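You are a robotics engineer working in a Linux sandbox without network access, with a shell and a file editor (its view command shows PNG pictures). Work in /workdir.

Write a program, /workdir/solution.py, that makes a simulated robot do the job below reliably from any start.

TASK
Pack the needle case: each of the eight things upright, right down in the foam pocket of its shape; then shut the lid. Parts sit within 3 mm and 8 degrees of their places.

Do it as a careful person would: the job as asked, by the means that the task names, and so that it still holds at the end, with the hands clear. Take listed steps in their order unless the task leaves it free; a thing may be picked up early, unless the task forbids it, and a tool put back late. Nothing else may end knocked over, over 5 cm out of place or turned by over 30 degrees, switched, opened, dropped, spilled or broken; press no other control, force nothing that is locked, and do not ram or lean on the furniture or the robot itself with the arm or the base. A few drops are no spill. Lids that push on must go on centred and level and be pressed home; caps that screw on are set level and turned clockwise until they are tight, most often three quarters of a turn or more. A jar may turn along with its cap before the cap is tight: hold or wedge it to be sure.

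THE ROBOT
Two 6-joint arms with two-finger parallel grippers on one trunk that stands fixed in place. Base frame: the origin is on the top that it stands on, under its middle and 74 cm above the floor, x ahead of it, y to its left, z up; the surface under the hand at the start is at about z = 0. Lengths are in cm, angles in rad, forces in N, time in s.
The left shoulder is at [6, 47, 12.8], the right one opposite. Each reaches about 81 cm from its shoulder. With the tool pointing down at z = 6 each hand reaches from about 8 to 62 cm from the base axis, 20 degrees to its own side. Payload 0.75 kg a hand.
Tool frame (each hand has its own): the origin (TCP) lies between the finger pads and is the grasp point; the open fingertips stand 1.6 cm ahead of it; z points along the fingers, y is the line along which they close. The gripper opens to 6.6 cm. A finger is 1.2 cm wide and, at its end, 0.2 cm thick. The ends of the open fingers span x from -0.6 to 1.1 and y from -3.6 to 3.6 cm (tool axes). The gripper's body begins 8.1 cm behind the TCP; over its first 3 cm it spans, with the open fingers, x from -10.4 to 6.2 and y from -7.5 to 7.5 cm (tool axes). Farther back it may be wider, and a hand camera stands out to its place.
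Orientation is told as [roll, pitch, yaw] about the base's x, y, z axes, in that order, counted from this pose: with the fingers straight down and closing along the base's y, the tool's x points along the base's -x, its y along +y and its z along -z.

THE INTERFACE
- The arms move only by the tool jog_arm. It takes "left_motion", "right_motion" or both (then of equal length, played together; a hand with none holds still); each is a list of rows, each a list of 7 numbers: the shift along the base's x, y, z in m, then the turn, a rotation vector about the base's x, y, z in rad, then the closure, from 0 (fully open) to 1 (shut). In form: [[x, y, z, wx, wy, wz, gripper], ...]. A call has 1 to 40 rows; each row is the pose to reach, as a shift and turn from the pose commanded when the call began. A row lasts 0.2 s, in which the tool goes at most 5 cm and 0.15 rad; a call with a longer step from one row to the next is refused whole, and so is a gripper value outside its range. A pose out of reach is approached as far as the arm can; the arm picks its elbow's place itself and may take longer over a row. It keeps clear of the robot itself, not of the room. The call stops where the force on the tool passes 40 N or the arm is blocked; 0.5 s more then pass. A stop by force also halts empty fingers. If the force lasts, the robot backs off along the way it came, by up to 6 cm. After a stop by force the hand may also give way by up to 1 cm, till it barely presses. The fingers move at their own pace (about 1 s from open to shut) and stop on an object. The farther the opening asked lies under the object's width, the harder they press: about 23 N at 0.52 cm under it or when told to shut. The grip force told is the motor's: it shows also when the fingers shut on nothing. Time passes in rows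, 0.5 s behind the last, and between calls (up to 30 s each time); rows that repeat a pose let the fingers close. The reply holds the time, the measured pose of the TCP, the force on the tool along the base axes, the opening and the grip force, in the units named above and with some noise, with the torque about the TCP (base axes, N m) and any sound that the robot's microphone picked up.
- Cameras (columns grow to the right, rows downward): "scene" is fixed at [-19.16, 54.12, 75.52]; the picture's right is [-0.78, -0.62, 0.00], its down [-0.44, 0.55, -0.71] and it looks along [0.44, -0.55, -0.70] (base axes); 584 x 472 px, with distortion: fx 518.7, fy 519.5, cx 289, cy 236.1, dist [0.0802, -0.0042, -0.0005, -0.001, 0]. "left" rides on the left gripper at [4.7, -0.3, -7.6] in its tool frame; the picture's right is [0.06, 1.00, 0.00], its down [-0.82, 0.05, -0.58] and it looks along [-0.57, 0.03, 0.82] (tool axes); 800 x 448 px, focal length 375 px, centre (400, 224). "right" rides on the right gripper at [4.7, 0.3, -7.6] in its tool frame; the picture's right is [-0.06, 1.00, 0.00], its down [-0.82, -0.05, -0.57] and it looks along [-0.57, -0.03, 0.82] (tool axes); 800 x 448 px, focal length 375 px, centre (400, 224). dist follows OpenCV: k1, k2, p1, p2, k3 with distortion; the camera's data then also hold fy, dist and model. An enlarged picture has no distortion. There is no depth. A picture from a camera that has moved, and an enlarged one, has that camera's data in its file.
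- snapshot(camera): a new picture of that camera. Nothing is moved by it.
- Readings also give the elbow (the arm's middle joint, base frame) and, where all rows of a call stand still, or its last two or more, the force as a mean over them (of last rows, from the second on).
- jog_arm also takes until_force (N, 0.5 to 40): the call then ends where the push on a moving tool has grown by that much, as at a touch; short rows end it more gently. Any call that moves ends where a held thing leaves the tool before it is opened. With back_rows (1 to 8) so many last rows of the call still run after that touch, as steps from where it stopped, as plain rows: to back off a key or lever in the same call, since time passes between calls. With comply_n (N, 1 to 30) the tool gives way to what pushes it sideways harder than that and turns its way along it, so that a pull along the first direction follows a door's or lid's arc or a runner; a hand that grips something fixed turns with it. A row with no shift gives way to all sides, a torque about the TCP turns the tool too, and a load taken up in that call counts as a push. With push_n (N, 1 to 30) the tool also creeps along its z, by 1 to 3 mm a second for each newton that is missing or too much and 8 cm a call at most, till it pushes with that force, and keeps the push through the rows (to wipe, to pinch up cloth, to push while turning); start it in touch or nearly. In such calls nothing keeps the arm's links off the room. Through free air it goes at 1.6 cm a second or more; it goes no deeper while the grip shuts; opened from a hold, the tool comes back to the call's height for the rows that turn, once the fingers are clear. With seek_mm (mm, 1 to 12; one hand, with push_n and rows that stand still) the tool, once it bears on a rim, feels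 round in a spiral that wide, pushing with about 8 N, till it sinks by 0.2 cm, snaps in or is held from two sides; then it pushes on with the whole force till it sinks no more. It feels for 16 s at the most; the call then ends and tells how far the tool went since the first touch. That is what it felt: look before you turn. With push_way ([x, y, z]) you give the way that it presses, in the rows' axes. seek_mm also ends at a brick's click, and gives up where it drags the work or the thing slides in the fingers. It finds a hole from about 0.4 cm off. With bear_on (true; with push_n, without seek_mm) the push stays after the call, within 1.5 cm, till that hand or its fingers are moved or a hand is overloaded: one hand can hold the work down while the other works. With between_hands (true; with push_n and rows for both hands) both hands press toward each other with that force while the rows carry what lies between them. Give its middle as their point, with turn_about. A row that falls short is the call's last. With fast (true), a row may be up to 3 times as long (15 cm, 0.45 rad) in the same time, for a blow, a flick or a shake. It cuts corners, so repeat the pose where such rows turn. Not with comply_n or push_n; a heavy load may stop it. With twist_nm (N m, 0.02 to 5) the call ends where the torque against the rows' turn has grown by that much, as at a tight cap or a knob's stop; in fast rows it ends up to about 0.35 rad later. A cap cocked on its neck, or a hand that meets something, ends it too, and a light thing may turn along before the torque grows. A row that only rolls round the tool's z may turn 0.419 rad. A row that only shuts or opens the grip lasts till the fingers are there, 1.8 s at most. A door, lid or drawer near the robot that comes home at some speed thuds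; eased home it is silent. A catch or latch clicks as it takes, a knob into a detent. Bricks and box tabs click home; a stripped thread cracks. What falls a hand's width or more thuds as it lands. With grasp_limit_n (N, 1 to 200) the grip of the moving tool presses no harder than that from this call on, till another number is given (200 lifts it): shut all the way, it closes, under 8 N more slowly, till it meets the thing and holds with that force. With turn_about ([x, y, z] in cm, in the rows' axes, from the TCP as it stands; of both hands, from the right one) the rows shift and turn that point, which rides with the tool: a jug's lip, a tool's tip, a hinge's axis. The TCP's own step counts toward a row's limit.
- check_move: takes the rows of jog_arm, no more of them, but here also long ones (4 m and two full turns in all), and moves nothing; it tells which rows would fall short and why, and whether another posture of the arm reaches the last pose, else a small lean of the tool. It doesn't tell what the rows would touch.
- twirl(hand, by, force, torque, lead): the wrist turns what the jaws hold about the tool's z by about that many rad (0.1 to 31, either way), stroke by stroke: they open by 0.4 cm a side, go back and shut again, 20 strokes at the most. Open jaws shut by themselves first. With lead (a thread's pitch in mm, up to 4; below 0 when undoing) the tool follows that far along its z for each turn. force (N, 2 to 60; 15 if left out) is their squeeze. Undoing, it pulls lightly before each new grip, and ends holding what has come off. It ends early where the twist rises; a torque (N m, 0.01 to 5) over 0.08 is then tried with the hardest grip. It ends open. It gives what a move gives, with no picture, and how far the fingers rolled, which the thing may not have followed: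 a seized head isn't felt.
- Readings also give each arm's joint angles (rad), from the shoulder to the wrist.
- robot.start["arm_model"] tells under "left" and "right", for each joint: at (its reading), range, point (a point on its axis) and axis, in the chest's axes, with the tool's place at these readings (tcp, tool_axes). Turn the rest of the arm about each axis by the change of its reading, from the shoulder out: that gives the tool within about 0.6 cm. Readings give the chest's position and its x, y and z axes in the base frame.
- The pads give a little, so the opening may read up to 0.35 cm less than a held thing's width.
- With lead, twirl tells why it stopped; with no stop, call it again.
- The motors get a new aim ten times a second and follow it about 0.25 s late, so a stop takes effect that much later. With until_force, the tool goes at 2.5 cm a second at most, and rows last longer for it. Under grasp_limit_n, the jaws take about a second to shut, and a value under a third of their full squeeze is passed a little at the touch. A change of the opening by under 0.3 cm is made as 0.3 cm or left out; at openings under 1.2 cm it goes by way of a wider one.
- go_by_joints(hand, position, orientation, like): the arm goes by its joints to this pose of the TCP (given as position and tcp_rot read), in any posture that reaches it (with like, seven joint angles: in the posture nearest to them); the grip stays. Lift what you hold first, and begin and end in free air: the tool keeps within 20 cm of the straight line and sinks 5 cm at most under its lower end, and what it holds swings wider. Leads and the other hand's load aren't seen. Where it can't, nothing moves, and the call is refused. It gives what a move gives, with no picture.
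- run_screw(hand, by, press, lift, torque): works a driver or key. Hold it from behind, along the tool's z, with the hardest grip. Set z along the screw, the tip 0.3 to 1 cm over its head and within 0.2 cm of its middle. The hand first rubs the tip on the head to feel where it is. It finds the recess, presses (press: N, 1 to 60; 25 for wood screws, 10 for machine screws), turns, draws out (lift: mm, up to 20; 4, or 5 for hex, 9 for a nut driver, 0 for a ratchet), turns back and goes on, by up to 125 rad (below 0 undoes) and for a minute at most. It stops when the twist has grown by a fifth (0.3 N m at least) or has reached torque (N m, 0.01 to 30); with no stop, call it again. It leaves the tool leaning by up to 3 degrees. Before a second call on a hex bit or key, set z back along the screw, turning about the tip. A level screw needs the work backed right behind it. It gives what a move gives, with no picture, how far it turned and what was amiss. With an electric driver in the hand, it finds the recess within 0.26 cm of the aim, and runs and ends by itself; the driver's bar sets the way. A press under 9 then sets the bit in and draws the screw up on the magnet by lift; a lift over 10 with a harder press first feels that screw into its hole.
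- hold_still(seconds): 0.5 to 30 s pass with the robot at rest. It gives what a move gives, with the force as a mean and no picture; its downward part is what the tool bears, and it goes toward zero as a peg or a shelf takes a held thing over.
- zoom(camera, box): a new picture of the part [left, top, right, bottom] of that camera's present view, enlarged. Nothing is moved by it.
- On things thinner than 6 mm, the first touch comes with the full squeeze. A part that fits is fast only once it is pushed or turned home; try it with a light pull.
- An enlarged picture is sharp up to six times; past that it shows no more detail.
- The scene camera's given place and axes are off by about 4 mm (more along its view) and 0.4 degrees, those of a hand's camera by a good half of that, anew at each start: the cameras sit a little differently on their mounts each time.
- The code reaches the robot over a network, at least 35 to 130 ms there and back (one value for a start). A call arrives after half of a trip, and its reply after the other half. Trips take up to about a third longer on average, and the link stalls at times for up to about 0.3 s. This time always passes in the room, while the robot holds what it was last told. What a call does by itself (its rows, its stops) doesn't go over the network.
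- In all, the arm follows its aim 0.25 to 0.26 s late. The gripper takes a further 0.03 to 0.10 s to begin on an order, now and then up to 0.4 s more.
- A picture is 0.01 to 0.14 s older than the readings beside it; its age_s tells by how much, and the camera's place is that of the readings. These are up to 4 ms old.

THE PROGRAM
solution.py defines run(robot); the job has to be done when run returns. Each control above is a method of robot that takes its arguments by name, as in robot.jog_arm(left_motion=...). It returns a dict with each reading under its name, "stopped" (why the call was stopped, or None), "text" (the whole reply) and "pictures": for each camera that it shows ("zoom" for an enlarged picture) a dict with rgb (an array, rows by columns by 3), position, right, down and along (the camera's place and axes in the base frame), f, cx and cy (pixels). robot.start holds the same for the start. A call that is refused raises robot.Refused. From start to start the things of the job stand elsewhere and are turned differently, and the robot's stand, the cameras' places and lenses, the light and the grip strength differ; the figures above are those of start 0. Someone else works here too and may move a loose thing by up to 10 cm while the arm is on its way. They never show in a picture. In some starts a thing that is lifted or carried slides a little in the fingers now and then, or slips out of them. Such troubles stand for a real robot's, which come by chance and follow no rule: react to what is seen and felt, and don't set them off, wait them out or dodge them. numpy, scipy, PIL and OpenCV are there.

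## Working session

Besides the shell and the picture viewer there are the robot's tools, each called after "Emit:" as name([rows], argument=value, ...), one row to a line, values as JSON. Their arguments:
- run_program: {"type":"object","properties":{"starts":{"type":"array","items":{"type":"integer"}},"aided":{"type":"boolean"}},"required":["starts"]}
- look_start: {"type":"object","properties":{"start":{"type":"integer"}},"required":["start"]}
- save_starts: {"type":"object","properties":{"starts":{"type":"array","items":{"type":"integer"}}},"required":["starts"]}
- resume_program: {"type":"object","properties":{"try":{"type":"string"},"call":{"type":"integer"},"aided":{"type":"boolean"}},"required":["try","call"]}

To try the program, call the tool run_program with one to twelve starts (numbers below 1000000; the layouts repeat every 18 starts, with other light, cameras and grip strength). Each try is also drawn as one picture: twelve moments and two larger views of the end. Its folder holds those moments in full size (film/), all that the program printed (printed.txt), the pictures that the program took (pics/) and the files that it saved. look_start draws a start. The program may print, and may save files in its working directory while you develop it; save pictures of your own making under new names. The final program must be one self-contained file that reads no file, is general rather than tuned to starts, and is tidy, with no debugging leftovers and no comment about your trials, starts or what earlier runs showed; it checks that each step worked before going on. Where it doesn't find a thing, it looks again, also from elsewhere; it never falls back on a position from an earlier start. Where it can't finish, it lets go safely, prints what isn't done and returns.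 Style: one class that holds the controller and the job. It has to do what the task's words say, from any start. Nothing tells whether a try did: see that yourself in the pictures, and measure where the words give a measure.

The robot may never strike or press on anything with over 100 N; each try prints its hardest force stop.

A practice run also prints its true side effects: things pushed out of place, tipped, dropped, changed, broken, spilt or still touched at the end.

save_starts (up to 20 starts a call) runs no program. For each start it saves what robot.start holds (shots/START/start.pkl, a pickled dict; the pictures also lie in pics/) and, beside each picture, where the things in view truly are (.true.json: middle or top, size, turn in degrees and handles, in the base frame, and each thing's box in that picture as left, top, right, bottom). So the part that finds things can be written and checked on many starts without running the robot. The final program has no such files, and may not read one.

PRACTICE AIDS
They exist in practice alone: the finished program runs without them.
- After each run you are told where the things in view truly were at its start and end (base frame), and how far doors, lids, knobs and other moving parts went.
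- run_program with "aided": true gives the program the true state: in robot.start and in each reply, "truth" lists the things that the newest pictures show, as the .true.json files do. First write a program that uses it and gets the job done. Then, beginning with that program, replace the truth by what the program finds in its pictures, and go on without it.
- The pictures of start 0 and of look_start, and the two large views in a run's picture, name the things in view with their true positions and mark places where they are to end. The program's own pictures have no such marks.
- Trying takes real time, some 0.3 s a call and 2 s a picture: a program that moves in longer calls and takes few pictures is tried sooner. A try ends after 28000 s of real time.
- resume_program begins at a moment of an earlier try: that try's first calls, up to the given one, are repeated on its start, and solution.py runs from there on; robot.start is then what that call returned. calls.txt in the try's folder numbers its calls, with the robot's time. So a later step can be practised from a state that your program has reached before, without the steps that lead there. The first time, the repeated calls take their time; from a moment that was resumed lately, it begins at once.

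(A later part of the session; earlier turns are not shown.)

```bash
cd /workdir && cat src/60_handling.py
```

```text
    # ------------------------------------------------------------------------------------------ taking and placing

    def hold(self, arm, thing, grip, taking):
        """The tool's pose and the gap with which to take or leave a thing in this grip."""
        (price,), (pose,), (gap,) = self.holds(arm, thing, [grip], taking, thing, leeway=0.25)
        if np.isinf(price):
            raise self.Trouble(f'the {arm} hand has no room for the {thing.kind.name}')
        return pose, gap

    def is_near(self, arm, pose):
        miss = change(self.tool(arm) @ PINCH, pose @ PINCH)
        return length(miss[:3]) < 1.6 and length(miss[3:]) < 0.35

    def holding(self, arm):
        return self.hands[arm].held is not None and self.reading[arm + '_finger_gap'] > 0.8

    def present_grip(self, arm):
        """The grip that a hand really has on what it holds."""
        held = self.hands[arm].held
        return Record(pose=inverse(held.pose), width=held.grip.width, price=0)

    def take(self, arm, thing, grip):
        """Comes up to a thing, measures it afresh, grips it and lifts it."""
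        pose, gap = self.hold(arm, thing, grip, True)
        for _ in range(4):
            self.set_gap(arm, gap)
            self.travel(arm, self.before(pose))
            view = self.look(arm)
            self.watch_case(view)
            same = [new for new in self.observe(view, thing) if new.kind is thing.kind
                    and length(middle(new) - middle(thing)) < 12]
            if not same:
                self.loose = [other for other in self.loose if other is not thing]
                raise self.Trouble(f'the {thing.kind.name} is not where it was')
            thing = min(same, key=lambda new: length(middle(new) - middle(thing)))
            if not thing.sure:
                raise self.Trouble(f'the {thing.kind.name} seems to have fallen over')
            pose, gap = self.hold(arm, thing, grip, True)
            if self.is_near(arm, self.before(pose)):
                break
        else:
            raise self.Trouble(f'the {thing.kind.name} does not stay in one place')
        self.set_gap(arm, gap)
        start = self.before(pose)
        self.settle(arm, start, 0.25)
        self.settle(arm, moved(start, 0.45 * change(start, pose)), 0.2)
        thing.sure = False
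        self.glide(arm, pose, 0.4, free=False)
        miss = change(self.tool(arm) @ PINCH, pose @ PINCH)[:3]
        if miss @ pose[:3, Z] > 0.7 or length(miss) > 1.2:
            raise self.Trouble(f'the fingers met something at the {thing.kind.name}')
        self.settle(arm, pose, 0.12, tries=2)
        if not -0.6 < self.set_gap(arm, 0) - grip.width < 0.4:
            raise self.Trouble(f'the fingers did not close on the {thing.kind.name}')
        held = self.hands[arm].held = Record(kind=thing.kind, grip=grip, pose=inverse(grip.pose))
        self.loose = [other for other in self.loose if other is not thing]
        standing = pose @ held.pose
        standing[:2, 3] += change(pose @ PINCH, self.tool(arm) @ PINCH)[:2] * 0.5
        view = self.look_closer(view, Record(kind=held.kind, pose=view.pose @ inverse(view.mount) @ held.pose))
        held.pose = held.anchor = view.mount @ inverse(view.pose) @ self.fit_gripped(view, held.kind, standing)
        self.retreat(arm, HOVER @ self.tool(arm))

    def fit_gripped(self, view, kind, standing):
        """Where a thing stands that has just been gripped. The fingers centre it only across their gap."""
        along = np.cross((view.pose @ inverse(view.mount))[:3, Y], [0, 0, 1])
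        guesses = [(shift(*step * along) @ standing, 0.03 * abs(step)) for step in np.arange(-2.0, 2.1, 0.5)]
        fit = self.fit_thing([view], kind, guesses, shift(*standing[:3, 3]), [0.3, 0.3, 0.06, 0.008, 0.008, 0.04],
                             0.4, tries=len(guesses), edges=0.6)
        return fit.pose if fit.score > 0.6 or fit.share > 0.7 else standing

    def measure_held(self, arm):
        """Looks how the thing lies in the fingers; it may have slid or swung. Tells whether it showed well."""
        held = self.hands[arm].held
        if not self.holding(arm):
            raise self.Trouble(f'the {held.kind.name} has left the fingers')
        view = self.look(arm)
        self.watch_case(view)
        view = self.look_closer(view, Record(kind=held.kind, pose=view.pose @ inverse(view.mount) @ held.pose))
        tool = view.pose @ inverse(view.mount)
        pinch = shift(*(tool @ PINCH)[:3, 3]) @ turn(Z, np.arctan2(-tool[X, Y], tool[Y, Y]))
        guesses = [(pinch @ shift(z=-slide) @ turn(Y, swing) @ inverse(pinch) @ tool @ held.anchor,
                    0.05 * abs(swing) + 0.02 * abs(slide))
                   for swing, slide in grid([0, -0.2, 0.2, -0.45, 0.45, -0.8, 0.8], [0, 0.8, -1.2])]
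        slid = self.fit_thing([view], held.kind, guesses[:1], pinch, [0.05, 0.04, 0.3, 0.006, 0.012, 0.006], 0)
        shifted = self.fit_thing([view], held.kind, guesses, pinch, [0.3, 0.08, 0.5, 0.02, 0.15, 0.02], 1.0,
                                 tries=3 if slid.share > 0.7 else 8, edges=0.6)
        slipped = (shifted.fitting > 1.15 * slid.fitting + 5
                   or (shifted.score > slid.score + 0.04 and shifted.fitting > slid.fitting))
        fit = shifted if slipped else slid
        if fit.score < 0.65 and (fit.fitting < 50 or fit.share < 0.7):
            return False
        held.pose = inverse(tool) @ fit.pose
        if slipped:
            held.anchor = held.pose
        return True

    def bring(self, arm, goal, exactly=True):
        """Carries the held thing to above a goal. Gives the tool's pose that will put it there."""
        held, seen = self.hands[arm].held, False
        for _ in range(5):
            pose, _ = self.hold(arm, goal, self.present_grip(arm), False)
            if seen and self.is_near(arm, self.above(pose)):
                return pose
            self.travel(arm, self.above(pose))
            seen = self.measure_held(arm) or not exactly
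        raise self.Trouble(f'the {held.kind.name} is not seen to stay still in the fingers')

    def above(self, pose):
        """The pose from which the hand lowers a thing."""
        return HOVER @ pose if self.support((pose @ PINCH)[:3, 3]) else shift(z=2.0) @ pose

    def let_go(self, arm):
        """Opens the fingers a little, draws them back and opens them wide."""
        hand = self.hands[arm]
        self.set_gap(arm, max(self.reading[arm + '_finger_gap'], hand.held.grip.width) + LEAVING_ROOM)
        hand.held = None
        self.retreat(arm, self.before(self.tool(arm)))

    def set_down(self, arm, goal, sure=True):
        """Puts the held thing on the table."""
        pose = self.bring(arm, goal, exactly=False)
        self.settle(arm, shift(z=0.6) @ pose, 0.15)
        self.glide(arm, shift(z=-0.15) @ pose, 0.25, free=False)
        self.loose.append(Record(kind=goal.kind, pose=self.tool(arm) @ self.hands[arm].held.pose, seen=0, sure=sure))
        self.let_go(arm)

    def lay_down(self, arm):
        """Lowers the held thing where it is, and lets go."""
        held = self.hands[arm].held
        corners = carry(self.tool(arm) @ held.pose, (CORNERS + [0, 0, 1]) * held.kind.half)
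        self.glide(arm, shift(z=(self.support(corners) - corners[:, Z]).max()) @ self.tool(arm), 0.25, free=False)
        self.let_go(arm)

    def press(self, arm, pose, height):
        """Lowers the held thing to a height over the tool pose that seats it. If it catches, it is pressed
        lightly and rocked in small circles. Tells whether it got there."""
        self.glide(arm, shift(z=height - 0.3) @ pose, 0.25, free=False)
        for radius in (0.2, 0.35, None):
            above = change(pose @ PINCH, self.tool(arm) @ PINCH)[Z]
            if above < height + 0.25 or radius is None:
                return above < height + 0.25
            angles, swell = np.arange(1, 25) * np.pi / 4, np.sqrt(np.abs(np.sin(np.linspace(0.3, np.pi, 24))))
            steps = swell[:, None] * np.c_[radius * np.cos(angles), radius * np.sin(angles), np.zeros((24, 3)),
                                           0.03 * np.sin(0.7 * angles)]
            centre = shift(z=max(height - 0.3, above - 0.7)) @ pose @ PINCH
            self.drive(arm, solve_joints(arm, moved(centre, steps) @ inverse(PINCH)), free=False)

    @staticmethod
    def dodge(pocket, pose):
        """Whether a thing at this pose has tipped off the pocket's edge. If so, the aim moves away from that edge."""
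        lean = pose[:3, Z] * [1, 1, 0]
        tipped = 0.05 < length(lean) < 0.5
        if tipped:
            pocket.aside = 0.8 * pocket.aside + 0.18 * lean / length(lean)
        return tipped

    def insert(self, arm, pocket):
        """Lowers the held thing into its pocket until it stands on the floor, and checks it there. If it
        catches, it is lifted, measured again and tried a little to the side. The brush has to be seen to be
        down, for it can swing in the fingers with one end still on the edge."""
        depth, entries, guesses = FOAM_Z - pocket.seat[Z, 3], 0, 0
        for _ in range(6):
            pose = self.bring(arm, self.seated(pocket))
            pose = shift(*pocket.aside + turn(Z, 2.4 * guesses)[:3, X] * 0.09 * np.sqrt(guesses)) @ pose
            self.settle(arm, shift(z=depth + 0.45) @ pose, 0.05)
            self.doubt[CASE, CASE] += np.diag([0.05, 0.05, 0.003]) ** 2
            if self.press(arm, pose, depth - 0.6):
                entries += 1
                pose[:2, 3] += change(pose @ PINCH, self.tool(arm) @ PINCH)[:2] / 2
                down = self.press(arm, pose, 0) and pocket.kind is not BRUSH
                if down or entries == 4 or self.sits_right(pocket, self.look_down(arm, pocket)):
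                    break
            self.glide(arm, HOVER @ pose, 0.5)
            self.measure_held(arm)
            guesses += not self.dodge(pocket, pose @ self.hands[arm].held.pose)
        else:
            self.case_doubted = True
            raise self.Trouble(f'the {pocket.kind.name} does not go into its pocket')
        self.let_go(arm)
        pocket.filled = True
        self.check(pocket, self.look_down(arm, pocket))

    def look_down(self, arm, pocket):
        """Takes an enlarged picture of a pocket from the hand that is over it."""
        view = self.look(arm)
        self.fit_case(view)
        return self.look_closer(view, self.seated(pocket))

    def sits_right(self, pocket, view):
        """Whether a view shows the thing right down and upright in its pocket, with most of its edges where
        they should be. It could also stand too high, or a long one could have caught on the edge with one end."""
        kind, seat = pocket.kind, self.seated(pocket).pose
        guesses = [(shift(z=rise) @ seat, 0.02 * rise) for rise in (0, 0.6, 1.2, 2.2)]
        for tilt in (-0.19, -0.09, 0.09, 0.19) if kind.turns == 2 else ():
            end = shift(x=np.sign(tilt) * kind.half[X], z=0.8)
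            guesses.append((seat @ end @ turn(Y, tilt) @ inverse(end), 0.02))
        fit = self.fit_thing([view], kind, guesses, seat, [0.1, 0.1, 0.5, 0.06, 0.06, 0.04], 0.4, pocket,
                             tries=len(guesses) - 2)
        miss, highest = change(seat, fit.pose), carry(fit.pose, pocket_edge(kind)[0])[:, Z].max() - seat[Z, 3]
        return (fit.score > 0.55 and fit.share > (0.5 if self.holding(view.camera) else 0.7)
                and length(miss[:2]) < 0.3 and -0.27 < miss[Z] < 0.22 and highest < 0.3 and length(miss[3:5]) < 0.1)

    def inspect(self, pocket):
        """Whether the thing sits right, by the first two of some views from different sides that agree."""
        views, verdicts = [], []
        while max(verdicts.count(True), verdicts.count(False)) < 2:
            views.append(self.look_at(self.seated(pocket), views))
            verdicts.append(self.sits_right(pocket, views[-1]))
        return verdicts[-1]

    def check(self, pocket, view):
        """Checks a pocket in a view, and in doubt from other sides. A thing that sits badly counts as loose."""
        if not self.sits_right(pocket, view) and not self.inspect(pocket):
            thing = self.seated(pocket)
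            pocket.filled, thing.seen, thing.sure = False, 0, False
            self.upset.add(thing.kind.name)
            self.loose.append(thing)
            raise self.Trouble(f'the {pocket.kind.name} does not sit right in its pocket')

    def free_hand(self, arm):
        """Sets down what a hand holds, and draws it back."""
        hand = self.hands[arm]
        if self.holding(arm):
            self.retreat(arm, HOVER @ self.tool(arm))
            kind, grip, here = hand.held.kind, self.present_grip(arm), self.tool(arm)[:3, 3]
            goals = [Record(kind=kind, pose=place @ lying, price=5 * steps + 0.1 * length(place[:3, 3] - here))
                     for place in self.free_places(hand.held, 50) for lying, steps in resting(kind)]
            goal = min(goals, key=lambda goal: goal.price + self.holds(arm, goal, [grip], False)[0][0])
            self.set_down(arm, goal, sure=False)
        else:
            hand.held = None
            self.set_gap(arm, max(hand.gap, self.reading[arm + '_finger_gap'] + TAKING_ROOM * (not hand.gap)))
            if self.tool(arm)[Z, 3] < 9:
                self.retreat(arm, self.before(self.tool(arm)))
```

```bash
cd /workdir && cat src/00_head.py
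```

```text
"""Packs the needle case and shuts its lid.

Lengths are in cm, angles in rad, and poses are 4 x 4 matrices in the base frame. The arms read their
poses wrongly by some degrees, so the case, whose shape is known, serves to calibrate the arms and the
cameras. Each thing is then measured on the table, in the fingers and in its pocket.
"""
from types import SimpleNamespace as Record

import cv2
import numpy as np
from scipy.sparse.csgraph import dijkstra
from scipy.spatial.transform import Rotation

# ---------------------------------------------------------------------------------------------- geometry

X, Y, Z = 0, 1, 2


def shift(x=0.0, y=0.0, z=0.0):
    """A translation; arrays give a stack of them."""
    offset = np.stack(np.broadcast_arrays(x, y, z), -1)
    pose = np.tile(np.eye(4), offset.shape[:-1] + (1, 1))
    pose[..., :3, 3] = offset
    return pose


def turn(axis, angle):
    """A rotation about a coordinate axis; an array gives a stack of them."""
    pose = np.tile(np.eye(4), np.shape(angle) + (1, 1))
    i, j = (axis + 1) % 3, (axis + 2) % 3
    pose[..., i, i] = pose[..., j, j] = np.cos(angle)
    pose[..., j, i] = np.sin(angle)
    pose[..., i, j] = -np.sin(angle)
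    return pose


def nudge(step):
    """The pose of a shift and a rotation vector, given as six numbers."""
    step = np.array(step, float)
    pose = shift(step[..., 0], step[..., 1], step[..., 2])
    pose[..., :3, :3] = Rotation.from_rotvec(step[..., 3:].reshape(-1, 3)).as_matrix().reshape(step.shape[:-1] + (3, 3))
    return pose


def change(start, end):
    """The shift and the rotation vector, in base axes, that lead from one pose to another."""
    spin = Rotation.from_matrix(end[..., :3, :3] @ np.swapaxes(start[..., :3, :3], -1, -2))
    return np.concatenate([end[..., :3, 3] - start[..., :3, 3], spin.as_rotvec()], -1)


def moved(pose, step):
    """The pose after such a change."""
    result = nudge(step) @ pose
    result[..., :3, 3] = pose[..., :3, 3] + np.asarray(step)[..., :3]
    return result


def inverse(pose):
    return np.linalg.inv(pose)


def carry(pose, points):
    """Points (n x 3) taken through a pose or a stack of poses."""
    return np.atleast_2d(points) @ np.swapaxes(pose[..., :3, :3], -1, -2) + pose[..., None, :3, 3]


def length(vectors):
    return np.linalg.norm(vectors, axis=-1)


def grid(*values):
    """All combinations of the values, one to a row."""
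    return np.stack(np.meshgrid(*values, indexing='ij'), -1).reshape(-1, len(values)).astype(float)


CORNERS = grid([-1, 1], [-1, 1], [-1, 1])


def circle(count):
    return np.linspace(0, 2 * np.pi, count, endpoint=False)


def box(pose, half, radius=0.0):
    """An obstacle: a box that is padded all round by the radius."""
    return Record(into=inverse(pose), half=np.array(half, float), radius=radius)


def distances(points, boxes):
    """How far each point lies outside the nearest of the boxes."""
    flat = points.reshape(-1, 3).T.astype(np.float32)
    least = np.full(flat.shape[1], 99.0, np.float32)
    for solid in boxes:
        into, half = solid.into.astype(np.float32), solid.half.astype(np.float32)
        beyond = np.abs(into[:3, :3] @ flat + into[:3, 3:]) - half[:, None]
        outside = np.sqrt((np.maximum(beyond, 0) ** 2).sum(0))
        least = np.minimum(least, outside + np.minimum(beyond.max(0), 0) - solid.radius)
    return least.reshape(points.shape[:-1])


def hidden(eye, points, boxes):
    """Whether a box lies between the eye and each point."""
    hit = np.zeros(np.broadcast_shapes(np.shape(eye), points.shape)[:-1], bool)
    for solid in boxes:
        start, half = carry(solid.into, eye), solid.half + solid.radius
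        way = carry(solid.into, points) - start + 1e-9
        first, second = (-half - start) / way, (half - start) / way
        enter, leave = np.minimum(first, second).max(-1), np.maximum(first, second).min(-1)
        hit |= (enter < leave) & (enter < 1) & (leave > 0)
    return hit


def cheapest_way(prices, price_of):
    """The cheapest way from node 0 to node 1, or None. The prices of the legs are low guesses, and a
    function gives the true price of those that are worth it."""
    known = np.zeros(prices.shape, bool)
    while True:
        totals, onward = dijkstra(prices, indices=1, return_predecessors=True)
        if np.isinf(totals[0]):
            return None
        way = [0]
        while way[-1] != 1:
            way.append(onward[way[-1]])
        if known[way[:-1], way[1:]].all():
            return way
        for i, j in zip(way, way[1:]):
            if not known[i, j]:
                prices[i, j] = prices[j, i] = price_of(i, j)
                known[i, j] = known[j, i] = True
            if np.isinf(prices[i, j]):
                break


# ---------------------------------------------------------------------------------------------- the robot

ARMS = ('left', 'right')
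SIDE = {'left': 1, 'right': -1}
JOINT_SIGNS = {'left': np.array([-1, 1, 1, -1, 1, -1]), 'right': np.ones(6)}
SHOULDER_X, SHOULDER_Y, SHOULDER_Z = 6.0, 47.0, 12.8
UPPER_ARM, ELBOW_OFFSET, FOREARM, HAND = 30.0, 6.0, 30.0, 19.97
LOWEST = np.array([-2.6, -1.6, 0.42, -2.4, 0.25, -2.9])
HIGHEST = np.array([2.6, 1.17, 2.9, 2.4, 2.1, 2.9])
SAG = np.array([0, -0.025, -0.004, 0, 0, 0])
PLAY = np.array([0.005, 0.010, 0.006, 0.002, 0.002, 0.005])
OPEN = 6.6
DOWN = turn(Y, np.pi)
PINCH = shift(0.37, 0.0, 1.5)
HOVER, BACK = shift(z=4.5), shift(z=-4.5)
TAKING_ROOM, LEAVING_ROOM = 1.6, 0.8

# Balls (x, y, z, radius) in the tool frame that cover the hand. A finger's y counts from its pad.
FINGER_BALLS = np.array([[x, y, z, radius] for xs, y, z, radius in (
    ((0.0, 0.75), 0.1, 1.45, 0.15), ((-0.1, 0.7), 0.35, 0.7, 0.5), ((-0.35, 0.7), 0.65, -0.5, 0.85),
    ((-0.6, 0.75), 1.05, -2.0, 1.2), ((-1.1, 0.3, 1.7), 1.4, -4.0, 1.6), ((-1.0, 1.7), 1.4, -6.2, 1.8)) for x in xs])
HAND_BALLS = np.array([[x, y, -9.6, 2.3] for x in (-1.4, 1.4) for y in (-6, -3, 0, 3, 6)] + [
    [4.7, 0, -8.3, 2.2], [-8.6, -1.1, -9.9, 2.4], [-8.6, 1.1, -9.9, 2.4], [-6.8, 0, -12.2, 3.4],
    [0, 0, -13, 4.3], [0, 0, -16.5, 4.2], [0, 0, -20, 4.5]])
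FINGER_SHAPES = [np.array([[0.87, 0.18, 1.58], [0.87, 0, 1.58], [-0.13, 0, 1.6], [-0.13, 0.18, 1.6],
                           [-2.5, 0.65, -4.9], [2.15, 3.05, -4.9], [2.15, 0.65, -4.9], [-2.5, 3.05, -4.9]]),
                 np.array([[x, y, z] for x, z in ((1.5, -2), (2.85, -4.3), (3.0, -5.3), (-1, -4.5), (1, -6))
                           for y in (0.45, 1.0 - 0.4 * z)])]
MAST = [box(shift(z=2.5), (0, 0, 2.5), 5.8), box(shift(-7.9, 0, 31) @ turn(Y, -0.3), (0, 0, 27), 3.0)]
FEET = [box(shift(SHOULDER_X - 5, side * SHOULDER_Y), (5, 0, 6), 10.7) for side in SIDE.values()]


def limbs(arm, joints):
    """The poses of upper arm, forearm and tool at these joint angles."""
    waist, shoulder, elbow, roll, pitch, twist = np.moveaxis(joints, -1, 0)
    upper = shift(SHOULDER_X, SIDE[arm] * SHOULDER_Y, SHOULDER_Z) @ turn(Z, waist) @ turn(Y, shoulder)
    fore = upper @ shift(ELBOW_OFFSET, 0, UPPER_ARM) @ turn(Y, elbow)
    return upper, fore, fore @ shift(z=FOREARM) @ turn(Z, roll) @ turn(Y, pitch) @ turn(Z, twist) @ shift(z=HAND)


def tool_pose(arm, joints):
    return limbs(arm, joints)[2]


def solve_joints(arm, tool):
    """The joint angles that put the tool at a pose; not numbers where it is out of reach."""
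    wrist = tool[..., :3, 3] - HAND * tool[..., :3, Z] - [SHOULDER_X, SIDE[arm] * SHOULDER_Y, SHOULDER_Z]
    upper, offset = np.hypot(UPPER_ARM, ELBOW_OFFSET), np.arctan2(ELBOW_OFFSET, UPPER_ARM)
    cosine = (length(wrist) ** 2 - upper ** 2 - FOREARM ** 2) / (2 * upper * FOREARM)
    bend = np.arccos(np.where(np.abs(cosine) <= 1, cosine, np.nan))
    waist = np.arctan2(wrist[..., Y], wrist[..., X])
    shoulder = (np.arctan2(length(wrist[..., :2]), wrist[..., Z]) - offset
                - np.arctan2(FOREARM * np.sin(bend), upper + FOREARM * cosine))
    rest = turn(Y, -shoulder - bend - offset) @ turn(Z, -waist) @ tool
    return np.stack([waist, shoulder, bend + offset, np.arctan2(rest[..., Y, Z], rest[..., X, Z]),
                     np.arccos(np.clip(rest[..., Z, Z], -1, 1)), np.arctan2(rest[..., Z, Y], -rest[..., Z, X])], -1)


def reserve(joints):
    """How far the joints stay from their limits; negative where a pose can't be reached."""
    return np.nan_to_num(np.minimum(joints - LOWEST, HIGHEST - joints).min(-1), nan=-1.0)


def arm_balls(arm, joints, gap):
    """Centres and radii of balls that cover the arm."""
    upper, fore, tool = limbs(arm, joints)
    parts = [(tool @ shift(y=side * gap / 2), FINGER_BALLS * [1, side, 1, 1]) for side in (1, -1)]
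    parts += [(tool, HAND_BALLS), (fore, grid([0], [0], np.arange(0, 30, 4.5), [4.5])),
              (upper, grid([0], [0], [14, 22, 29], [5.0]))]
    return (np.concatenate([carry(pose, balls[:, :3]) for pose, balls in parts], -2),
            np.concatenate([balls[:, 3] for _, balls in parts]))


# ---------------------------------------------------------------------------------------------- the things

def lathe(*profile):
    """Points on a turned shape, from (radius, height) pairs."""
    return np.array([[r * np.cos(angle), r * np.sin(angle), z] for r, z in profile for angle in circle(40)])


def block(half_x, half_y, low, high, fillet):
    """Points on a box with rounded edges."""
    ways = np.array([way for way in grid(range(3), range(3), range(3)) if way.max() == 2])
    corner = np.array([half_x, half_y, (high - low) / 2]) - fillet + fillet * ways / length(ways)[:, None]
    return np.vstack([corner * signs for signs in CORNERS]) + [0, 0, (low + high) / 2]


def grip(width, height, slide=0.0, across=Y, lean=np.pi, price=0.0):
    """Ways to pinch a thing across an axis: tool poses in its frame, each with the width and a price."""
    leans, slides = grid(np.arange(-lean, lean, np.pi / 36), np.unique(np.linspace(-slide, slide, 5))).T
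    axes = {X: [turn(Z, np.pi / 2)], Y: [np.eye(4)], Z: [turn(X, np.pi / 2), turn(X, -np.pi / 2)]}[across]
    return [Record(pose=shift(x, 0, height) @ axis @ turn(Y, angle) @ DOWN @ inverse(PINCH), width=width,
                   price=price + 0.5 * abs(x)) for axis in axes for angle, x in zip(leans, slides)]


# Lowest and highest hue in degrees, and least saturation.
COLOURS = {'maroon': (-35, -3, 0.3), 'red': (-8, 11, 0.42), 'orange': (12, 36, 0.38), 'wood': (11, 37, 0.33),
           'brass': (33, 58, 0.38), 'yellow': (36, 66, 0.35), 'green': (105, 165, 0.3), 'blue': (-160, -122, 0.3)}

# A thing stands on the origin of its frame, with its length along x, and looks the same in so many
# turns about z. It is a stack of convex slabs, each with its colour if that isn't black or white.
ROUND = 24
WEIGHT = Record(
    name='record weight', half=np.array([2.6, 2.6, 1.95]), turns=ROUND, colour='brass',
    slabs=[(lathe((2.57, 0), (2.6, 0.03), (2.6, 1.77), (2.57, 1.8)), 'brass'),
           (lathe((1.2, 1.8), (1.2, 3.81), (1.11, 3.9)), 'brass')],
    grips=grip(2.4, 2.6, lean=np.pi / 3) + grip(5.2, 0.9, price=3.0))
CENTRE = Record(
    name='record centre', half=np.array([1.9, 1.9, 1.3]), turns=ROUND, colour='red',
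    slabs=[(lathe((1.85, 0), (1.9, 0.05), (1.9, 2.08), (1.6, 2.35), (1.0, 2.5), (0.36, 2.6)), 'red'),
           (lathe((0.36, 2.6), (0.36, 2.61)), None)],
    grips=grip(3.8, 1.55, lean=np.pi / 3) + grip(3.8, 0.9, price=3.0))
BOTTLE = Record(
    name='stylus cleaner bottle', half=np.array([1.2, 1.2, 2.8]), turns=ROUND, colour='green',
    slabs=[(lathe((1.1, 0), (1.2, 0.1), (1.2, 1.15)), 'green'), (lathe((1.21, 1.15), (1.21, 2.95)), None),
           (lathe((1.2, 2.95), (1.2, 3.72), (0.81, 4.1)), 'green'),
           (lathe((0.81, 4.1), (0.81, 5.5), (0.71, 5.6)), 'green')],
    grips=grip(1.6, 4.65, lean=np.pi / 3) + grip(2.4, 2.6, price=3.0))
BRUSH = Record(
    name='record brush', half=np.array([4.2, 1.1, 1.7]), turns=2, colour='wood',
    slabs=[(block(4.07, 0.97, 0, 0.8, 0.1), 'maroon'), (block(4.2, 1.1, 0.8, 3.4, 0.4), 'wood')],
    grips=grip(2.2, 2.15, slide=2.4) + grip(2.2, 1.4, price=3.0) + grip(3.4, 1.7, slide=2.4, across=Z, price=3.0))
STYLUS_BOX = Record(
    name='stylus box', half=np.array([1.6, 1.6, 1.7]), turns=4, colour='orange',
    slabs=[(block(1.6, 1.6, 0, 3.4, 0.16), 'orange'), (lathe((1.08, 3.4), (1.08, 3.41)), None)],
    grips=grip(3.2, 2.2) + grip(3.2, 1.6, price=3.0))
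DRIVE = Record(
    name='music drive', half=np.array([2.9, 0.8, 2.2]), turns=2, colour='blue',
    slabs=[(block(2.9, 0.8, 0, 4.4, 0.24), 'blue')],
    grips=grip(1.6, 3.2, slide=1.6) + grip(5.8, 3.2, across=X, price=3.0)
    + grip(1.6, 2.2, price=3.0) + grip(5.8, 2.2, across=X, price=4.0))
KINDS = (WEIGHT, CENTRE, BOTTLE, BRUSH, STYLUS_BOX, DRIVE)


def middle(thing):
    return carry(thing.pose, [0, 0, thing.kind.half[Z]])[0]


def thing_box(thing):
    return box(thing.pose @ shift(z=thing.kind.half[Z]), thing.kind.half)


def same_place(first, second):
    """Whether two sightings take up the same room."""
    return (length(middle(first) - middle(second)) < 3.0
            or min(distances(middle(a), [thing_box(b)]) for a, b in ((first, second), (second, first))) < 1.0)


def alike(kind):
    """The turns after which a thing looks the same."""
    return turn(Z, circle(kind.turns))


def resting(kind):
    """The ways in which a thing can lie with its middle over the origin, each with the number of
    quarter turns in the fingers that it takes to stand it up."""
    ways = [(np.eye(4), 0), (turn(Y, np.pi / 2), 1), (turn(Y, np.pi), 2)]
    if kind.turns == 2:
        ways.append((turn(X, np.pi / 2), 1 if 2 * kind.half[X] < OPEN else 2))
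    return [(shift(z=np.abs(way[Z, :3]) @ kind.half) @ way @ shift(z=-kind.half[Z]), steps) for way, steps in ways]


def lying_poses(kind):
    """Poses that cover those ways, turned all round."""
    poses = []
    for way, _ in resting(kind):
        turns = kind.turns if abs(way[Z, Z]) > 0.5 else 1
        poses += list(turn(Z, circle(ROUND)[:ROUND // turns]) @ way)
    return poses


def lies_alike(kind, first, second):
    """Whether a thing has the same side up at two poses, and its top the same way if it doesn't stand."""
    same_side = kind.turns > 2 or abs(first[Z, :2] @ second[Z, :2]) + first[Z, Z] * second[Z, Z] > 0.9
    return same_side and first[:3, Z] @ second[:3, Z] > 0.9


# ---------------------------------------------------------------------------------------------- the case

# The case's frame lies on the table under the middle of the foam, with y toward the hinge.
CASE_X, CASE_Y, RIM_Z, RIM_WIDTH, FOAM_Z = 13.53, 8.04, 4.58, 0.48, 4.2
CHAMFER, CLEARANCE = 0.155, 0.08
HINGE = shift(0, 8.3, 4.6)
LID_OPEN, LID_LENGTH, LID_DEPTH = np.radians(110), 16.34, 3.5
POCKETS = [(WEIGHT, shift(-9.0, 3.5, 2.8)), (CENTRE, shift(-2.0, 3.5, 3.2)), (CENTRE, shift(4.2, 3.5, 3.2)),
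           (BOTTLE, shift(9.8, 3.8, 1.2)), (BRUSH, shift(-7.4, -3.7, 2.6)), (STYLUS_BOX, shift(0.4, -3.5, 2.6)),
           (STYLUS_BOX, shift(5.4, -3.5, 2.6)), (DRIVE, shift(10.3, -3.2, 1.8) @ turn(Z, np.pi / 2))]


def rectangle(half_x, half_y, count):
    """Points along the sides of a rectangle, and the outward normals there."""
    normals = np.repeat([[1.0, 0, 0], [0, 1, 0], [-1, 0, 0], [0, -1, 0]], count, 0)
    along = np.tile(np.linspace(-0.82, 0.82, count), 4)[:, None] * np.cross([0, 0, 1], normals)
    return (normals + along) * [half_x, half_y, 0], normals


def pocket_edge(kind):
    """Points round the floor of the pocket for a thing, and the outward normals there."""
    if kind.turns == ROUND:
        return lathe((kind.half[X] + CLEARANCE, 0)), lathe((1, 0))
    return rectangle(*kind.half[:2] + CLEARANCE, 9)


def pocket_margin(kind, points):
    """How far points lie within the pocket's walls, seen from above."""
    if kind.turns == ROUND:
        return kind.half[X] + CLEARANCE - length(points[..., :2])
    return (kind.half[:2] + CLEARANCE - np.abs(points[..., :2])).min(-1)


# ---------------------------------------------------------------------------------------------- calibration

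# The unknowns: joint offsets, camera mounts, the case's x, y and yaw, and what is amiss in a single view.
OFFSETS = {'left': slice(0, 6), 'right': slice(6, 12)}
MOUNTS = {'left': slice(12, 18), 'right': slice(18, 24), 'scene': slice(24, 30)}
CASE, VIEW = slice(30, 33), slice(33, 39)
VIEW_SPREAD = np.array([0.04] * 3 + [0.0012] * 3)
SPREAD = np.r_[[0.02, 0.01, 0.01, 0.04, 0.025, 0.04] * 2, ([0.3] * 3 + [0.005] * 3) * 2, [0.6] * 3, [0.008] * 3,
               20, 20, 1, VIEW_SPREAD]
```

```bash
cd /workdir && cat src/40_things.py src/90_run.py
```

```text
    # ------------------------------------------------------------------------------------------ the things

    def silhouette(self, view, kind, pose):
        """The slabs of a thing from far to near: their points, their pixels and their colour.
        What lies below the foam's top is raised to it."""
        height = carry(inverse(pose), view.pose[:3, 3])[0, Z]
        floor = self.support(pose[:3, 3])
        slabs = []
        for points, colour in sorted(kind.slabs, key=lambda slab: -np.abs(slab[0][:, Z] - height).min()):
            placed = carry(pose, points)
            if placed[:, Z].max() > floor:
                placed[:, Z] = np.maximum(placed[:, Z], floor - 0.2)
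                slabs.append((points, pixels_of(view, placed), colour))
        return slabs

    def support(self, points):
        """The height of the surface under points."""
        local = carry(inverse(self.case_pose()), points).reshape(np.shape(points))
        return FOAM_Z * (self.case_known & (np.abs(local[..., :2]) < [CASE_X, CASE_Y]).all(-1))

    def telling(self, view, kind, but=None):
        """One where a thing's colour in a view can come neither from a packed thing nor from a pocket's floor.
        The yellow floors look like brass, and like any warm colour where they are overexposed."""
        usable, floors = np.ones(view.free.shape, np.float32), np.zeros(view.free.shape, np.uint8)
        for pocket in [pocket for pocket in self.pockets if self.case_known and pocket is not but]:
            seat = self.seated(pocket).pose
            if pocket.filled:
                for _, pixels, _ in self.silhouette(view, pocket.kind, seat):
                    paint(usable, pixels, 0)
            else:
                floor, outward = pocket_edge(pocket.kind)
                paint(floors, pixels_of(view, carry(seat, floor + 0.3 * outward)), 1)
        usable[(floors > 0) & (view.glare[..., 0] | (kind is WEIGHT))] = 0
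        return cv2.erode(usable, np.ones((5, 5)))

    def rate(self, view, kind, poses, reach, usable):
        """How well a thing covers its colours in a view at each pose, if it may shift across the view by
        `reach`. Gives the scores up to one, the shifts in pixels and the shares that can be seen."""
        shapes = [self.silhouette(view, kind, pose) for pose in poses]
        depth = carry(inverse(view.pose) @ poses[0], [0, 0, kind.half[Z]])[0, Z]
        cell, border = max(0.16 * view.focal / max(depth, 5), 0.7), int(reach / 0.16)
        outlines = [pixels for shape in shapes for _, pixels, _ in shape] or [view.centre]
        everything = np.clip(np.vstack(outlines), -150, 950)
        low = everything.min(0) - 6 * cell
        columns, rows = ((everything.max(0) - low) / cell + 7).astype(int)
        pixels = low + cell * grid(np.arange(-border, rows + border), np.arange(-border, columns + border))[:, ::-1]
        ahead = view.pose[:3, 3] + rays(view, pixels) * max(depth - length(kind.half), 1)
        pixels = pixels.reshape(rows + 2 * border, -1, 2)
        usable = sample(usable, pixels) * self.shows(view, ahead, self.covers(view)).reshape(pixels.shape[:2])
        colours = sorted({colour for _, colour in kind.slabs if colour})
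        shown = np.dstack([sample(colour_mask(view, colour), pixels) * usable for colour in colours])
        results = []
        for shape in shapes:
            drawn = np.zeros((rows, columns, len(colours)), np.float32)
            for _, outline, colour in shape:
                paint(drawn, (outline - low) / cell, [int(colour == other) for other in colours])
            whole = drawn.max(2)
            hit, seen, around = (cv2.matchTemplate(image, pattern, cv2.TM_CCORR) for image, pattern in (
                (shown, drawn), (usable, whole), (shown.max(2), cv2.dilate(whole, np.ones((11, 11))))))
            _, score, _, place = cv2.minMaxLoc(2 * hit / (0.9 * seen + around + 0.1 * whole.sum() + 1))
            results.append((score, cell * (np.array(place) - border), seen[place[::-1]] / (whole.sum() + 1)))
        return [np.array(column) for column in zip(*results)]

    def match_thing(self, view, kind, usable, pose, radius):
        """Finds a thing's outline and the borders of its colour near where they would lie at a pose."""
        slabs, boxes = self.silhouette(view, kind, pose), self.covers(view)
        labels = np.zeros(view.free.shape, np.float32)
        for number, (_, pixels, _) in enumerate(slabs, 1):
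            paint(labels, pixels, number)
        coloured = np.array([False] + [colour == kind.colour for _, _, colour in slabs])
        parts = [(np.zeros((0, 3)), np.zeros((0, 2)), np.zeros((0, 2)), np.zeros(0, bool))]
        for number, (points, pixels, _) in enumerate(slabs, 1):
            hull = cv2.convexHull(pixels.astype(np.float32), returnPoints=False).ravel()
            sides = pixels[np.roll(hull, -1)] - pixels[hull]
            ends = np.cumsum(length(sides))
            spots = np.linspace(0, ends[-1], int(np.clip(ends[-1] / 4, 12, 120)), endpoint=False)
            side = np.searchsorted(ends, spots, 'right')
            share = 1 - ((ends[side] - spots) / length(sides[side]))[:, None]
            points = points[hull[side]] * (1 - share) + points[np.roll(hull, -1)[side]] * share
            at = pixels_of(view, carry(pose, points))
            normals = sides[side][:, ::-1] * [1, -1] / length(sides[side])[:, None]
            inner, outer = np.round(sample(labels, np.round([at - 2 * normals, at + 2.5 * normals]))).astype(int)
            keep = (inner == number) & (outer < number) & self.shows(view, carry(pose, points), boxes)
            border = coloured[inner] != coloured[outer]
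            keep &= border | (outer == 0)
            parts.append((points[keep], at[keep], normals[keep] * (1 if coloured[number] else -1), border[keep]))
        points, pixels, normals, border = (np.concatenate(part) for part in zip(*parts))
        if not len(points):
            return pins(points, pixels)
        lines, offsets = profiles(view.image, pixels, normals, radius)
        inside, _ = profiles(colour_mask(view, kind.colour), pixels - 2.5 * normals, normals, radius)
        outside, _ = profiles(colour_mask(view, kind.colour) * usable, pixels + 3 * normals, normals, radius)
        preference = np.where(border[:, None], 0.15 + inside, 0.3) * (1.05 - outside) * np.exp(-(offsets / radius) ** 2)
        found, strength = peaks(length(lines[:, 4:] - lines[:, :-4]), preference[:, 2:-2], offsets[2:-2])
        good = strength > 2
        return points[good], (pixels + found[:, None] * normals)[good], normals[good], len(points)

    def fit_thing(self, views, kind, guesses, frame, spread, reach, pocket=None, tries=2, edges=0.15):
        """The best fit of a thing in some views, from guesses that are each a pose and a handicap. It may
        differ from them by the spread, which is given as shifts and turns in a frame. Its merit is its
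        colour score, and the share of its edges that fit, weighed by `edges`."""
        usable = {id(view): self.telling(view, kind, pocket) for view in views}
        poses, handicaps = (np.array(column) for column in zip(*guesses))
        ratings = {id(view): self.rate(view, kind, poses, reach, usable[id(view)]) for view in views}
        corners = (CORNERS + [0, 0, 1]) * kind.half
        scale = np.mean([view.focal / length(view.pose[:3, 3] - frame[:3, 3]) for view in views])
        fits = []
        for index in np.argsort(handicaps - np.mean([rating[0] for rating in ratings.values()], 0))[:tries]:
            def place(step):
                return frame @ nudge(step) @ inverse(frame) @ poses[index]

            def roughly(view, *_):
                return pins(corners, pixels_of(view, carry(poses[index], corners)) + ratings[id(view)][1][index])

            def finely(view, pose, radius):
                return self.match_thing(view, kind, usable[id(view)], pose, radius)

            stages = [(20, roughly)] + [(max(3.0, size * scale), finely) for size in (0.3, 0.18, 0.1, 0.06)]
            step, _, fitting, sought = converge(views, place, np.diag(spread) ** 2, stages, max(1.2, 0.07 * scale))
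            score, _, seen = (np.mean(column) for column in zip(*(
                self.rate(view, kind, [place(step)], 0, usable[id(view)]) for view in views)))
            share = fitting / (sought + 1)
            fits.append(Record(kind=kind, pose=place(step), score=score * (fitting >= 8), seen=seen, fitting=fitting,
                               share=share, merit=score + edges * share - handicaps[index], sure=True))
        return max(fits, key=lambda fit: fit.merit)

    def sightings(self, view):
        """The loose things that a view shows, the clearest first. They are looked for under patches of
        their colour and where they were before."""
        found = []
        for kind in KINDS:
            if all(pocket.filled for pocket in self.pockets if pocket.kind is kind):
                continue
            spots = self.patches(view, kind)
            for known in [middle(thing) for thing in self.loose if thing.kind is kind]:
                if self.shows(view, known, self.covers(view))[0] and all(length(known - spot) > 1 for spot in spots):
                    spots.append(known)
            found += [self.fit_loose(view, kind, shift(*spot[:2], self.support(spot))) for spot in spots]
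        things = []
        for thing in sorted(found, key=lambda thing: -thing.merit):
            clear = thing.score > 0.78 and thing.seen > 0.75 if thing.surplus else thing.score > 0.66
            if clear and not any(same_place(thing, other) for other in things):
                things.append(thing)
        return things

    def patches(self, view, kind):
        """Where the middles of things would be that account for the patches of a kind's colour in a view."""
        blobs = colour_mask(view, kind.colour) * self.telling(view, kind) * view.free
        blobs = cv2.morphologyEx(blobs, cv2.MORPH_CLOSE, np.ones((5, 5)))
        _, _, stats, centres = cv2.connectedComponentsWithStats(blobs.astype(np.uint8))
        spots, upset = [], kind.name in self.upset
        for area, way in zip(stats[1:, cv2.CC_STAT_AREA], rays(view, centres[1:])):
            for level in (0.0, FOAM_Z)[:1 + upset]:
                height = (kind.half[Z] + kind.half.min()) / 2 if upset else kind.half[Z]
                depth = (level + height - view.pose[Z, 3]) / min(way[Z], -0.01)
                spot = view.pose[:3, 3] + depth * way
                if (area > 12 and 0.8 < area * (depth / view.focal) ** 2 < 60 and self.support(spot) == level
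                        and -10 < spot[X] < 75 and abs(spot[Y]) < 60):
                    spots.append(spot)
        return spots

    def fit_loose(self, view, kind, place):
        """The best fit of a thing near a place on the table or on the foam. It is sure if it lies as it
        was known to lie, and surplus if all of its kind are thought to be elsewhere."""
        known = next((thing for thing in self.loose
                      if thing.kind is kind and length((middle(thing) - place[:3, 3])[:2]) < 3.0), None)
        expected = np.eye(4) if known is None else known.pose
        if known and known.sure and place[Z, 3]:
            guesses, place = [known.pose], shift(*middle(known)[:2], FOAM_Z)
        else:
            guesses = [shift(*place[:2, 3] - middle(known)[:2]) @ known.pose] if known else []
            guesses += [place @ pose for pose in lying_poses(kind)]
        handicap = 0.04 + 0.7 * length(view.pose[:3, 3] - place[:3, 3]) / view.focal
        spread = [3, 3, 0.04, 0.004, 0.004, 0.2] if place[Z, 3] == 0 else [0.5, 0.5, 0.1, 0.03, 0.03, 0.1]
        fit = self.fit_thing([view], kind, [(pose, handicap * (not lies_alike(kind, pose, expected)))
                                            for pose in guesses], place, spread, 2.2)
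        fit.sure = lies_alike(kind, fit.pose, expected) and (known.sure if known else kind.name not in self.upset)
        fit.surplus = not known and self.missing(kind) <= 0
        fit.merit -= 0.12 * fit.surplus
        return fit

    def observe(self, view, wanted=None):
        """Updates the list of loose things from a view, and gives those that it shows. A glimpse doesn't
        replace a better sighting, except of the wanted thing."""
        things, kept = self.sightings(view), []
        for old in self.loose:
            again = [new for new in things if same_place(new, old)]
            if again and again[0].seen < min(0.6, old.seen) and old is not wanted:
                things = [new for new in things if new is not again[0]]
                kept.append(old)
            elif not again:
                (score,), _, (seen,) = self.rate(view, old.kind, [old.pose], 1.5, self.telling(view, old.kind))
                strayed = any(new.surplus and new.kind is old.kind and length(middle(new) - middle(old)) < 13
                              for new in things)
                if score > 0.4 or not (strayed or (seen > 0.7 and view.camera != 'scene')):
                    kept.append(old)
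        self.loose = []
        for thing in [new for new in things if not new.surplus] + kept + [new for new in things if new.surplus]:
            if self.missing(thing.kind) > 0:
                self.loose.append(thing)
        return [new for new in things if any(new is thing for thing in self.loose)]

    def look_at(self, thing, earlier=()):
        """Takes an enlarged picture of a thing at a slant, from another side than some earlier views."""
        targets, options = carry(thing.pose, (0.7 * CORNERS * [1, 1, 0.3] + [0, 0, 1.8]) * thing.kind.half), []
        for arm in ARMS:
            poses, seen = self.viewpoints(arm, targets, 15, 26, self.thing_boxes(thing))
            ways = (poses @ self.hands[arm].mount)[:, :3, 3] - middle(thing)
            ways /= length(ways)[:, None]
            others = [view.pose[:3, 3] - middle(thing) for view in earlier] + [np.array([0, 0, 1.0])]
            merits = seen.mean(1) ** 2 * np.min([length(ways - way / length(way)) for way in others], 0)
            merits *= 1 + 0.3 * any(view.camera == arm for view in earlier[-1:])
            options.append((merits.max(initial=0), arm, poses, merits))
        view = self.visit(*max(options, key=lambda option: option[0])[1:])
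        self.watch_case(view)
        return self.look_closer(view, thing, 2.0)

    def examine(self, thing):
        """Looks from three sides how a thing lies that may have fallen over: as supposed, on one of its
        sides, or leaning on something. It stays in doubt if it isn't where the views were aimed."""
        kind, views = thing.kind, []
        for _ in range(3):
            views.append(self.look_at(thing, views))
        self.loose, self.lost_near = [other for other in self.loose if other is not thing], middle(thing)
        centre, down = shift(*middle(thing)), shift(z=-kind.half[Z])
        place = shift(*centre[:2, 3], self.support(centre[:3, 3]))
        fits = [self.fit_thing(views, kind, [(place @ pose, 0) for pose in lying_poses(kind)], place,
                               [3, 3, 0.04, 0.004, 0.004, 0.2], 2.5, tries=8)]
        supposed = [thing.pose, fits[0].pose] + [
            shift(z=rise) @ self.seated(pocket).pose for pocket in self.pockets for rise in (0, 0.7)
            if pocket.kind is kind and not pocket.filled and same_place(self.seated(pocket), thing)]
        spins = np.pad(Rotation.random(400, self.random).as_rotvec(), ((0, 0), (3, 0)))
        for poses, handicap in ((supposed, 0.025), (centre @ nudge(spins) @ down, 0.04)):
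            for _ in range(2):
                fits.append(self.fit_thing(views, kind, [(pose, handicap) for pose in poses], centre,
                                           [3, 3, 3, 0.4, 0.4, 0.4], 2.5, tries=8))
                poses = [fits[-1].pose]
        fit = max(fits, key=lambda fit: fit.merit - 0.15 * self.sinking(fit))
        if fit.score < 0.66:
            raise self.Trouble(f'the {kind.name} is not where it was')
        over = fit.pose @ shift(z=kind.half[Z]) @ turn(Y, np.pi) @ down
        if kind is DRIVE and self.lettering(views, over) > self.lettering(views, fit.pose):
            fit.pose = over
        fit.sure = length(middle(fit) - middle(thing)) < 2.5
        self.loose.append(fit)

    def sinking(self, thing):
        """By how much more than can be measured a thing would reach into the table or the foam."""
        points = carry(thing.pose, np.vstack([points for points, _ in thing.kind.slabs]))
        depths = self.support(points) - points[:, Z]
        for pocket in self.pockets:
            local = carry(inverse(self.seated(pocket).pose), points)
            depths = np.minimum(depths, np.maximum(-pocket_margin(pocket.kind, local), -local[:, Z]))
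        return max(depths.max() - 0.25, 0)

    def lettering(self, views, pose):
        """How much contrast the views show on the upper halves of the drive's faces, which bear its label."""
        total = 0.0
        for view in views:
            eye = carry(inverse(pose), view.pose[:3, 3])[0]
            points = carry(pose, grid(np.linspace(-1.8, 1.8, 37), [np.sign(eye[Y]) * 0.8], np.linspace(2.7, 3.8, 8)))
            red = np.log(sample(view.image[..., 0], pixels_of(view, points).reshape(37, 8, 2)) + 10)
            seen = self.shows(view, points, self.covers(view)).reshape(red.shape)
            total += np.sum(np.abs(np.diff(red, axis=0)) * seen[1:]) * max(abs(eye[Y]) / length(eye) - 0.2, 0)
        return total

    def missing(self, kind):
        """How many things of a kind are not accounted for."""
        wanted = sum(pocket.kind is kind and not pocket.filled for pocket in self.pockets)
        return wanted - sum(thing.kind is kind for thing in self.loose)

    def search(self, around=None):
        """Looks over the table, first near a place if one is given, until no thing is missing.
        A thing that was dropped may also have fallen into its pocket."""
        spots = grid(np.arange(-2, 68, 3), np.arange(-51, 52, 3), [1.5])
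        spots[:, Z] += self.support(spots)
        spots = spots[distances(spots, self.room_boxes() + self.lid_boxes(self.lid_angle)) > 1]
        worth = np.full(len(spots), 1.0)
        if around is not None:
            worth += 300 * np.exp(-length(spots[:, :2] - around[:2]) ** 2 / 100)
        for attempt in range(16):
            if not any(self.missing(kind) for kind in KINDS):
                return
            if attempt == 3:
                for pocket in self.pockets:
                    if not pocket.filled and self.missing(pocket.kind) and pocket.kind.name in self.upset:
                        pocket.filled = self.inspect(pocket)
                continue
            if attempt % 5 == 2:
                for arm in ARMS:
                    self.park(arm)
                self.observe(self.look('scene'))
                continue
            options = []
            for arm in ARMS:
                for spot in spots[self.random.choice(len(spots), 4, p=worth / worth.sum())]:
                    near = length(spots - spot) < 22
                    poses, seen = self.viewpoints(arm, spots[near], 24, 42)
                    gains = seen @ worth[near] * (1 + (self.tool(arm)[Z, 3] < 22))
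                    options.append((gains.max(initial=0), arm, poses, gains))
            view = self.visit(*max(options, key=lambda option: option[0])[1:])
            self.watch_case(view)
            self.observe(view)
            worth[self.shows(view, spots, self.covers(view)) & (length(spots - view.pose[:3, 3]) < 55)] *= 0.03

    # ------------------------------------------------------------------------------------------ the job

    def survey(self):
        """Finds the walls, the case and the things, and calibrates both arms."""
        self.find_walls([self.view_of('scene', self.robot.start['pictures']['scene'])])
        for arm in ARMS:
            self.rise(arm)
        for arm in ARMS:
            self.park(arm)
        self.locate_case(self.look('scene'), anew=True)
        for arm in ARMS:
            self.calibrate(arm, 6)
            self.park(arm)
        view = self.look('scene')
        self.locate_case(view)
        self.observe(view)
        self.find_walls([view] + [self.look(arm) for arm in ARMS])
        self.surveyed = True
        self.search()

    def advance(self):
        """Does the next step of the job."""
        for arm in ARMS:
            self.free_hand(arm)
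        if not self.surveyed:
            return self.survey()
        for arm in ARMS if self.case_doubted else ():
            self.calibrate(arm, 2)
        if self.lost_near is not None or not self.loose:
            self.search(self.lost_near)
            self.lost_near = None
        if all(pocket.filled for pocket in self.pockets):
            return self.shut_lid()
        doubtful = [thing for thing in self.loose if not thing.sure]
        if doubtful:
            return self.examine(doubtful[0])
        move = self.next_move()
        try:
            self.take(move.arm, move.thing, move.grip)
            if same_place(move.thing, self.seated(move.pocket)):
                self.dodge(move.pocket, move.thing.pose)
            self.watch_case(self.look('scene'))
            if move.direct:
                self.insert(move.arm, move.pocket)
            else:
                self.set_down(move.arm, move.goal)
        except self.Trouble:
            move.pocket.failures += 1
            self.upset.add(move.thing.kind.name)
            self.lost_near = self.tool(move.arm)[:3, 3]
            raise

    def attempt(self, step, *arguments):
        """Does a step, and counts a setback if it fails."""
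        try:
            step(*arguments)
        except (self.Trouble, self.robot.Refused, ValueError, IndexError) as trouble:
            self.setbacks += 1
            print(f'Setback: {trouble}.')

    def work(self):
        """Works until the lid is shut or there have been too many setbacks, and then clears the hands."""
        for _ in range(80):
            if self.shut or self.setbacks > 25:
                break
            self.attempt(self.advance)
        for arm in ARMS:
            self.attempt(self.free_hand, arm)
            if self.holding(arm):
                self.attempt(self.lay_down, arm)
            self.attempt(self.park, arm)
        undone = [f'the {pocket.kind.name} is not packed' for pocket in self.pockets if not pocket.filled]
        undone += [] if self.shut else ['the lid is not shut']
        print(f"Not done: {'; '.join(undone)}." if undone else 'The case is packed and shut.')


def run(robot):
    Packer(robot).work()
```

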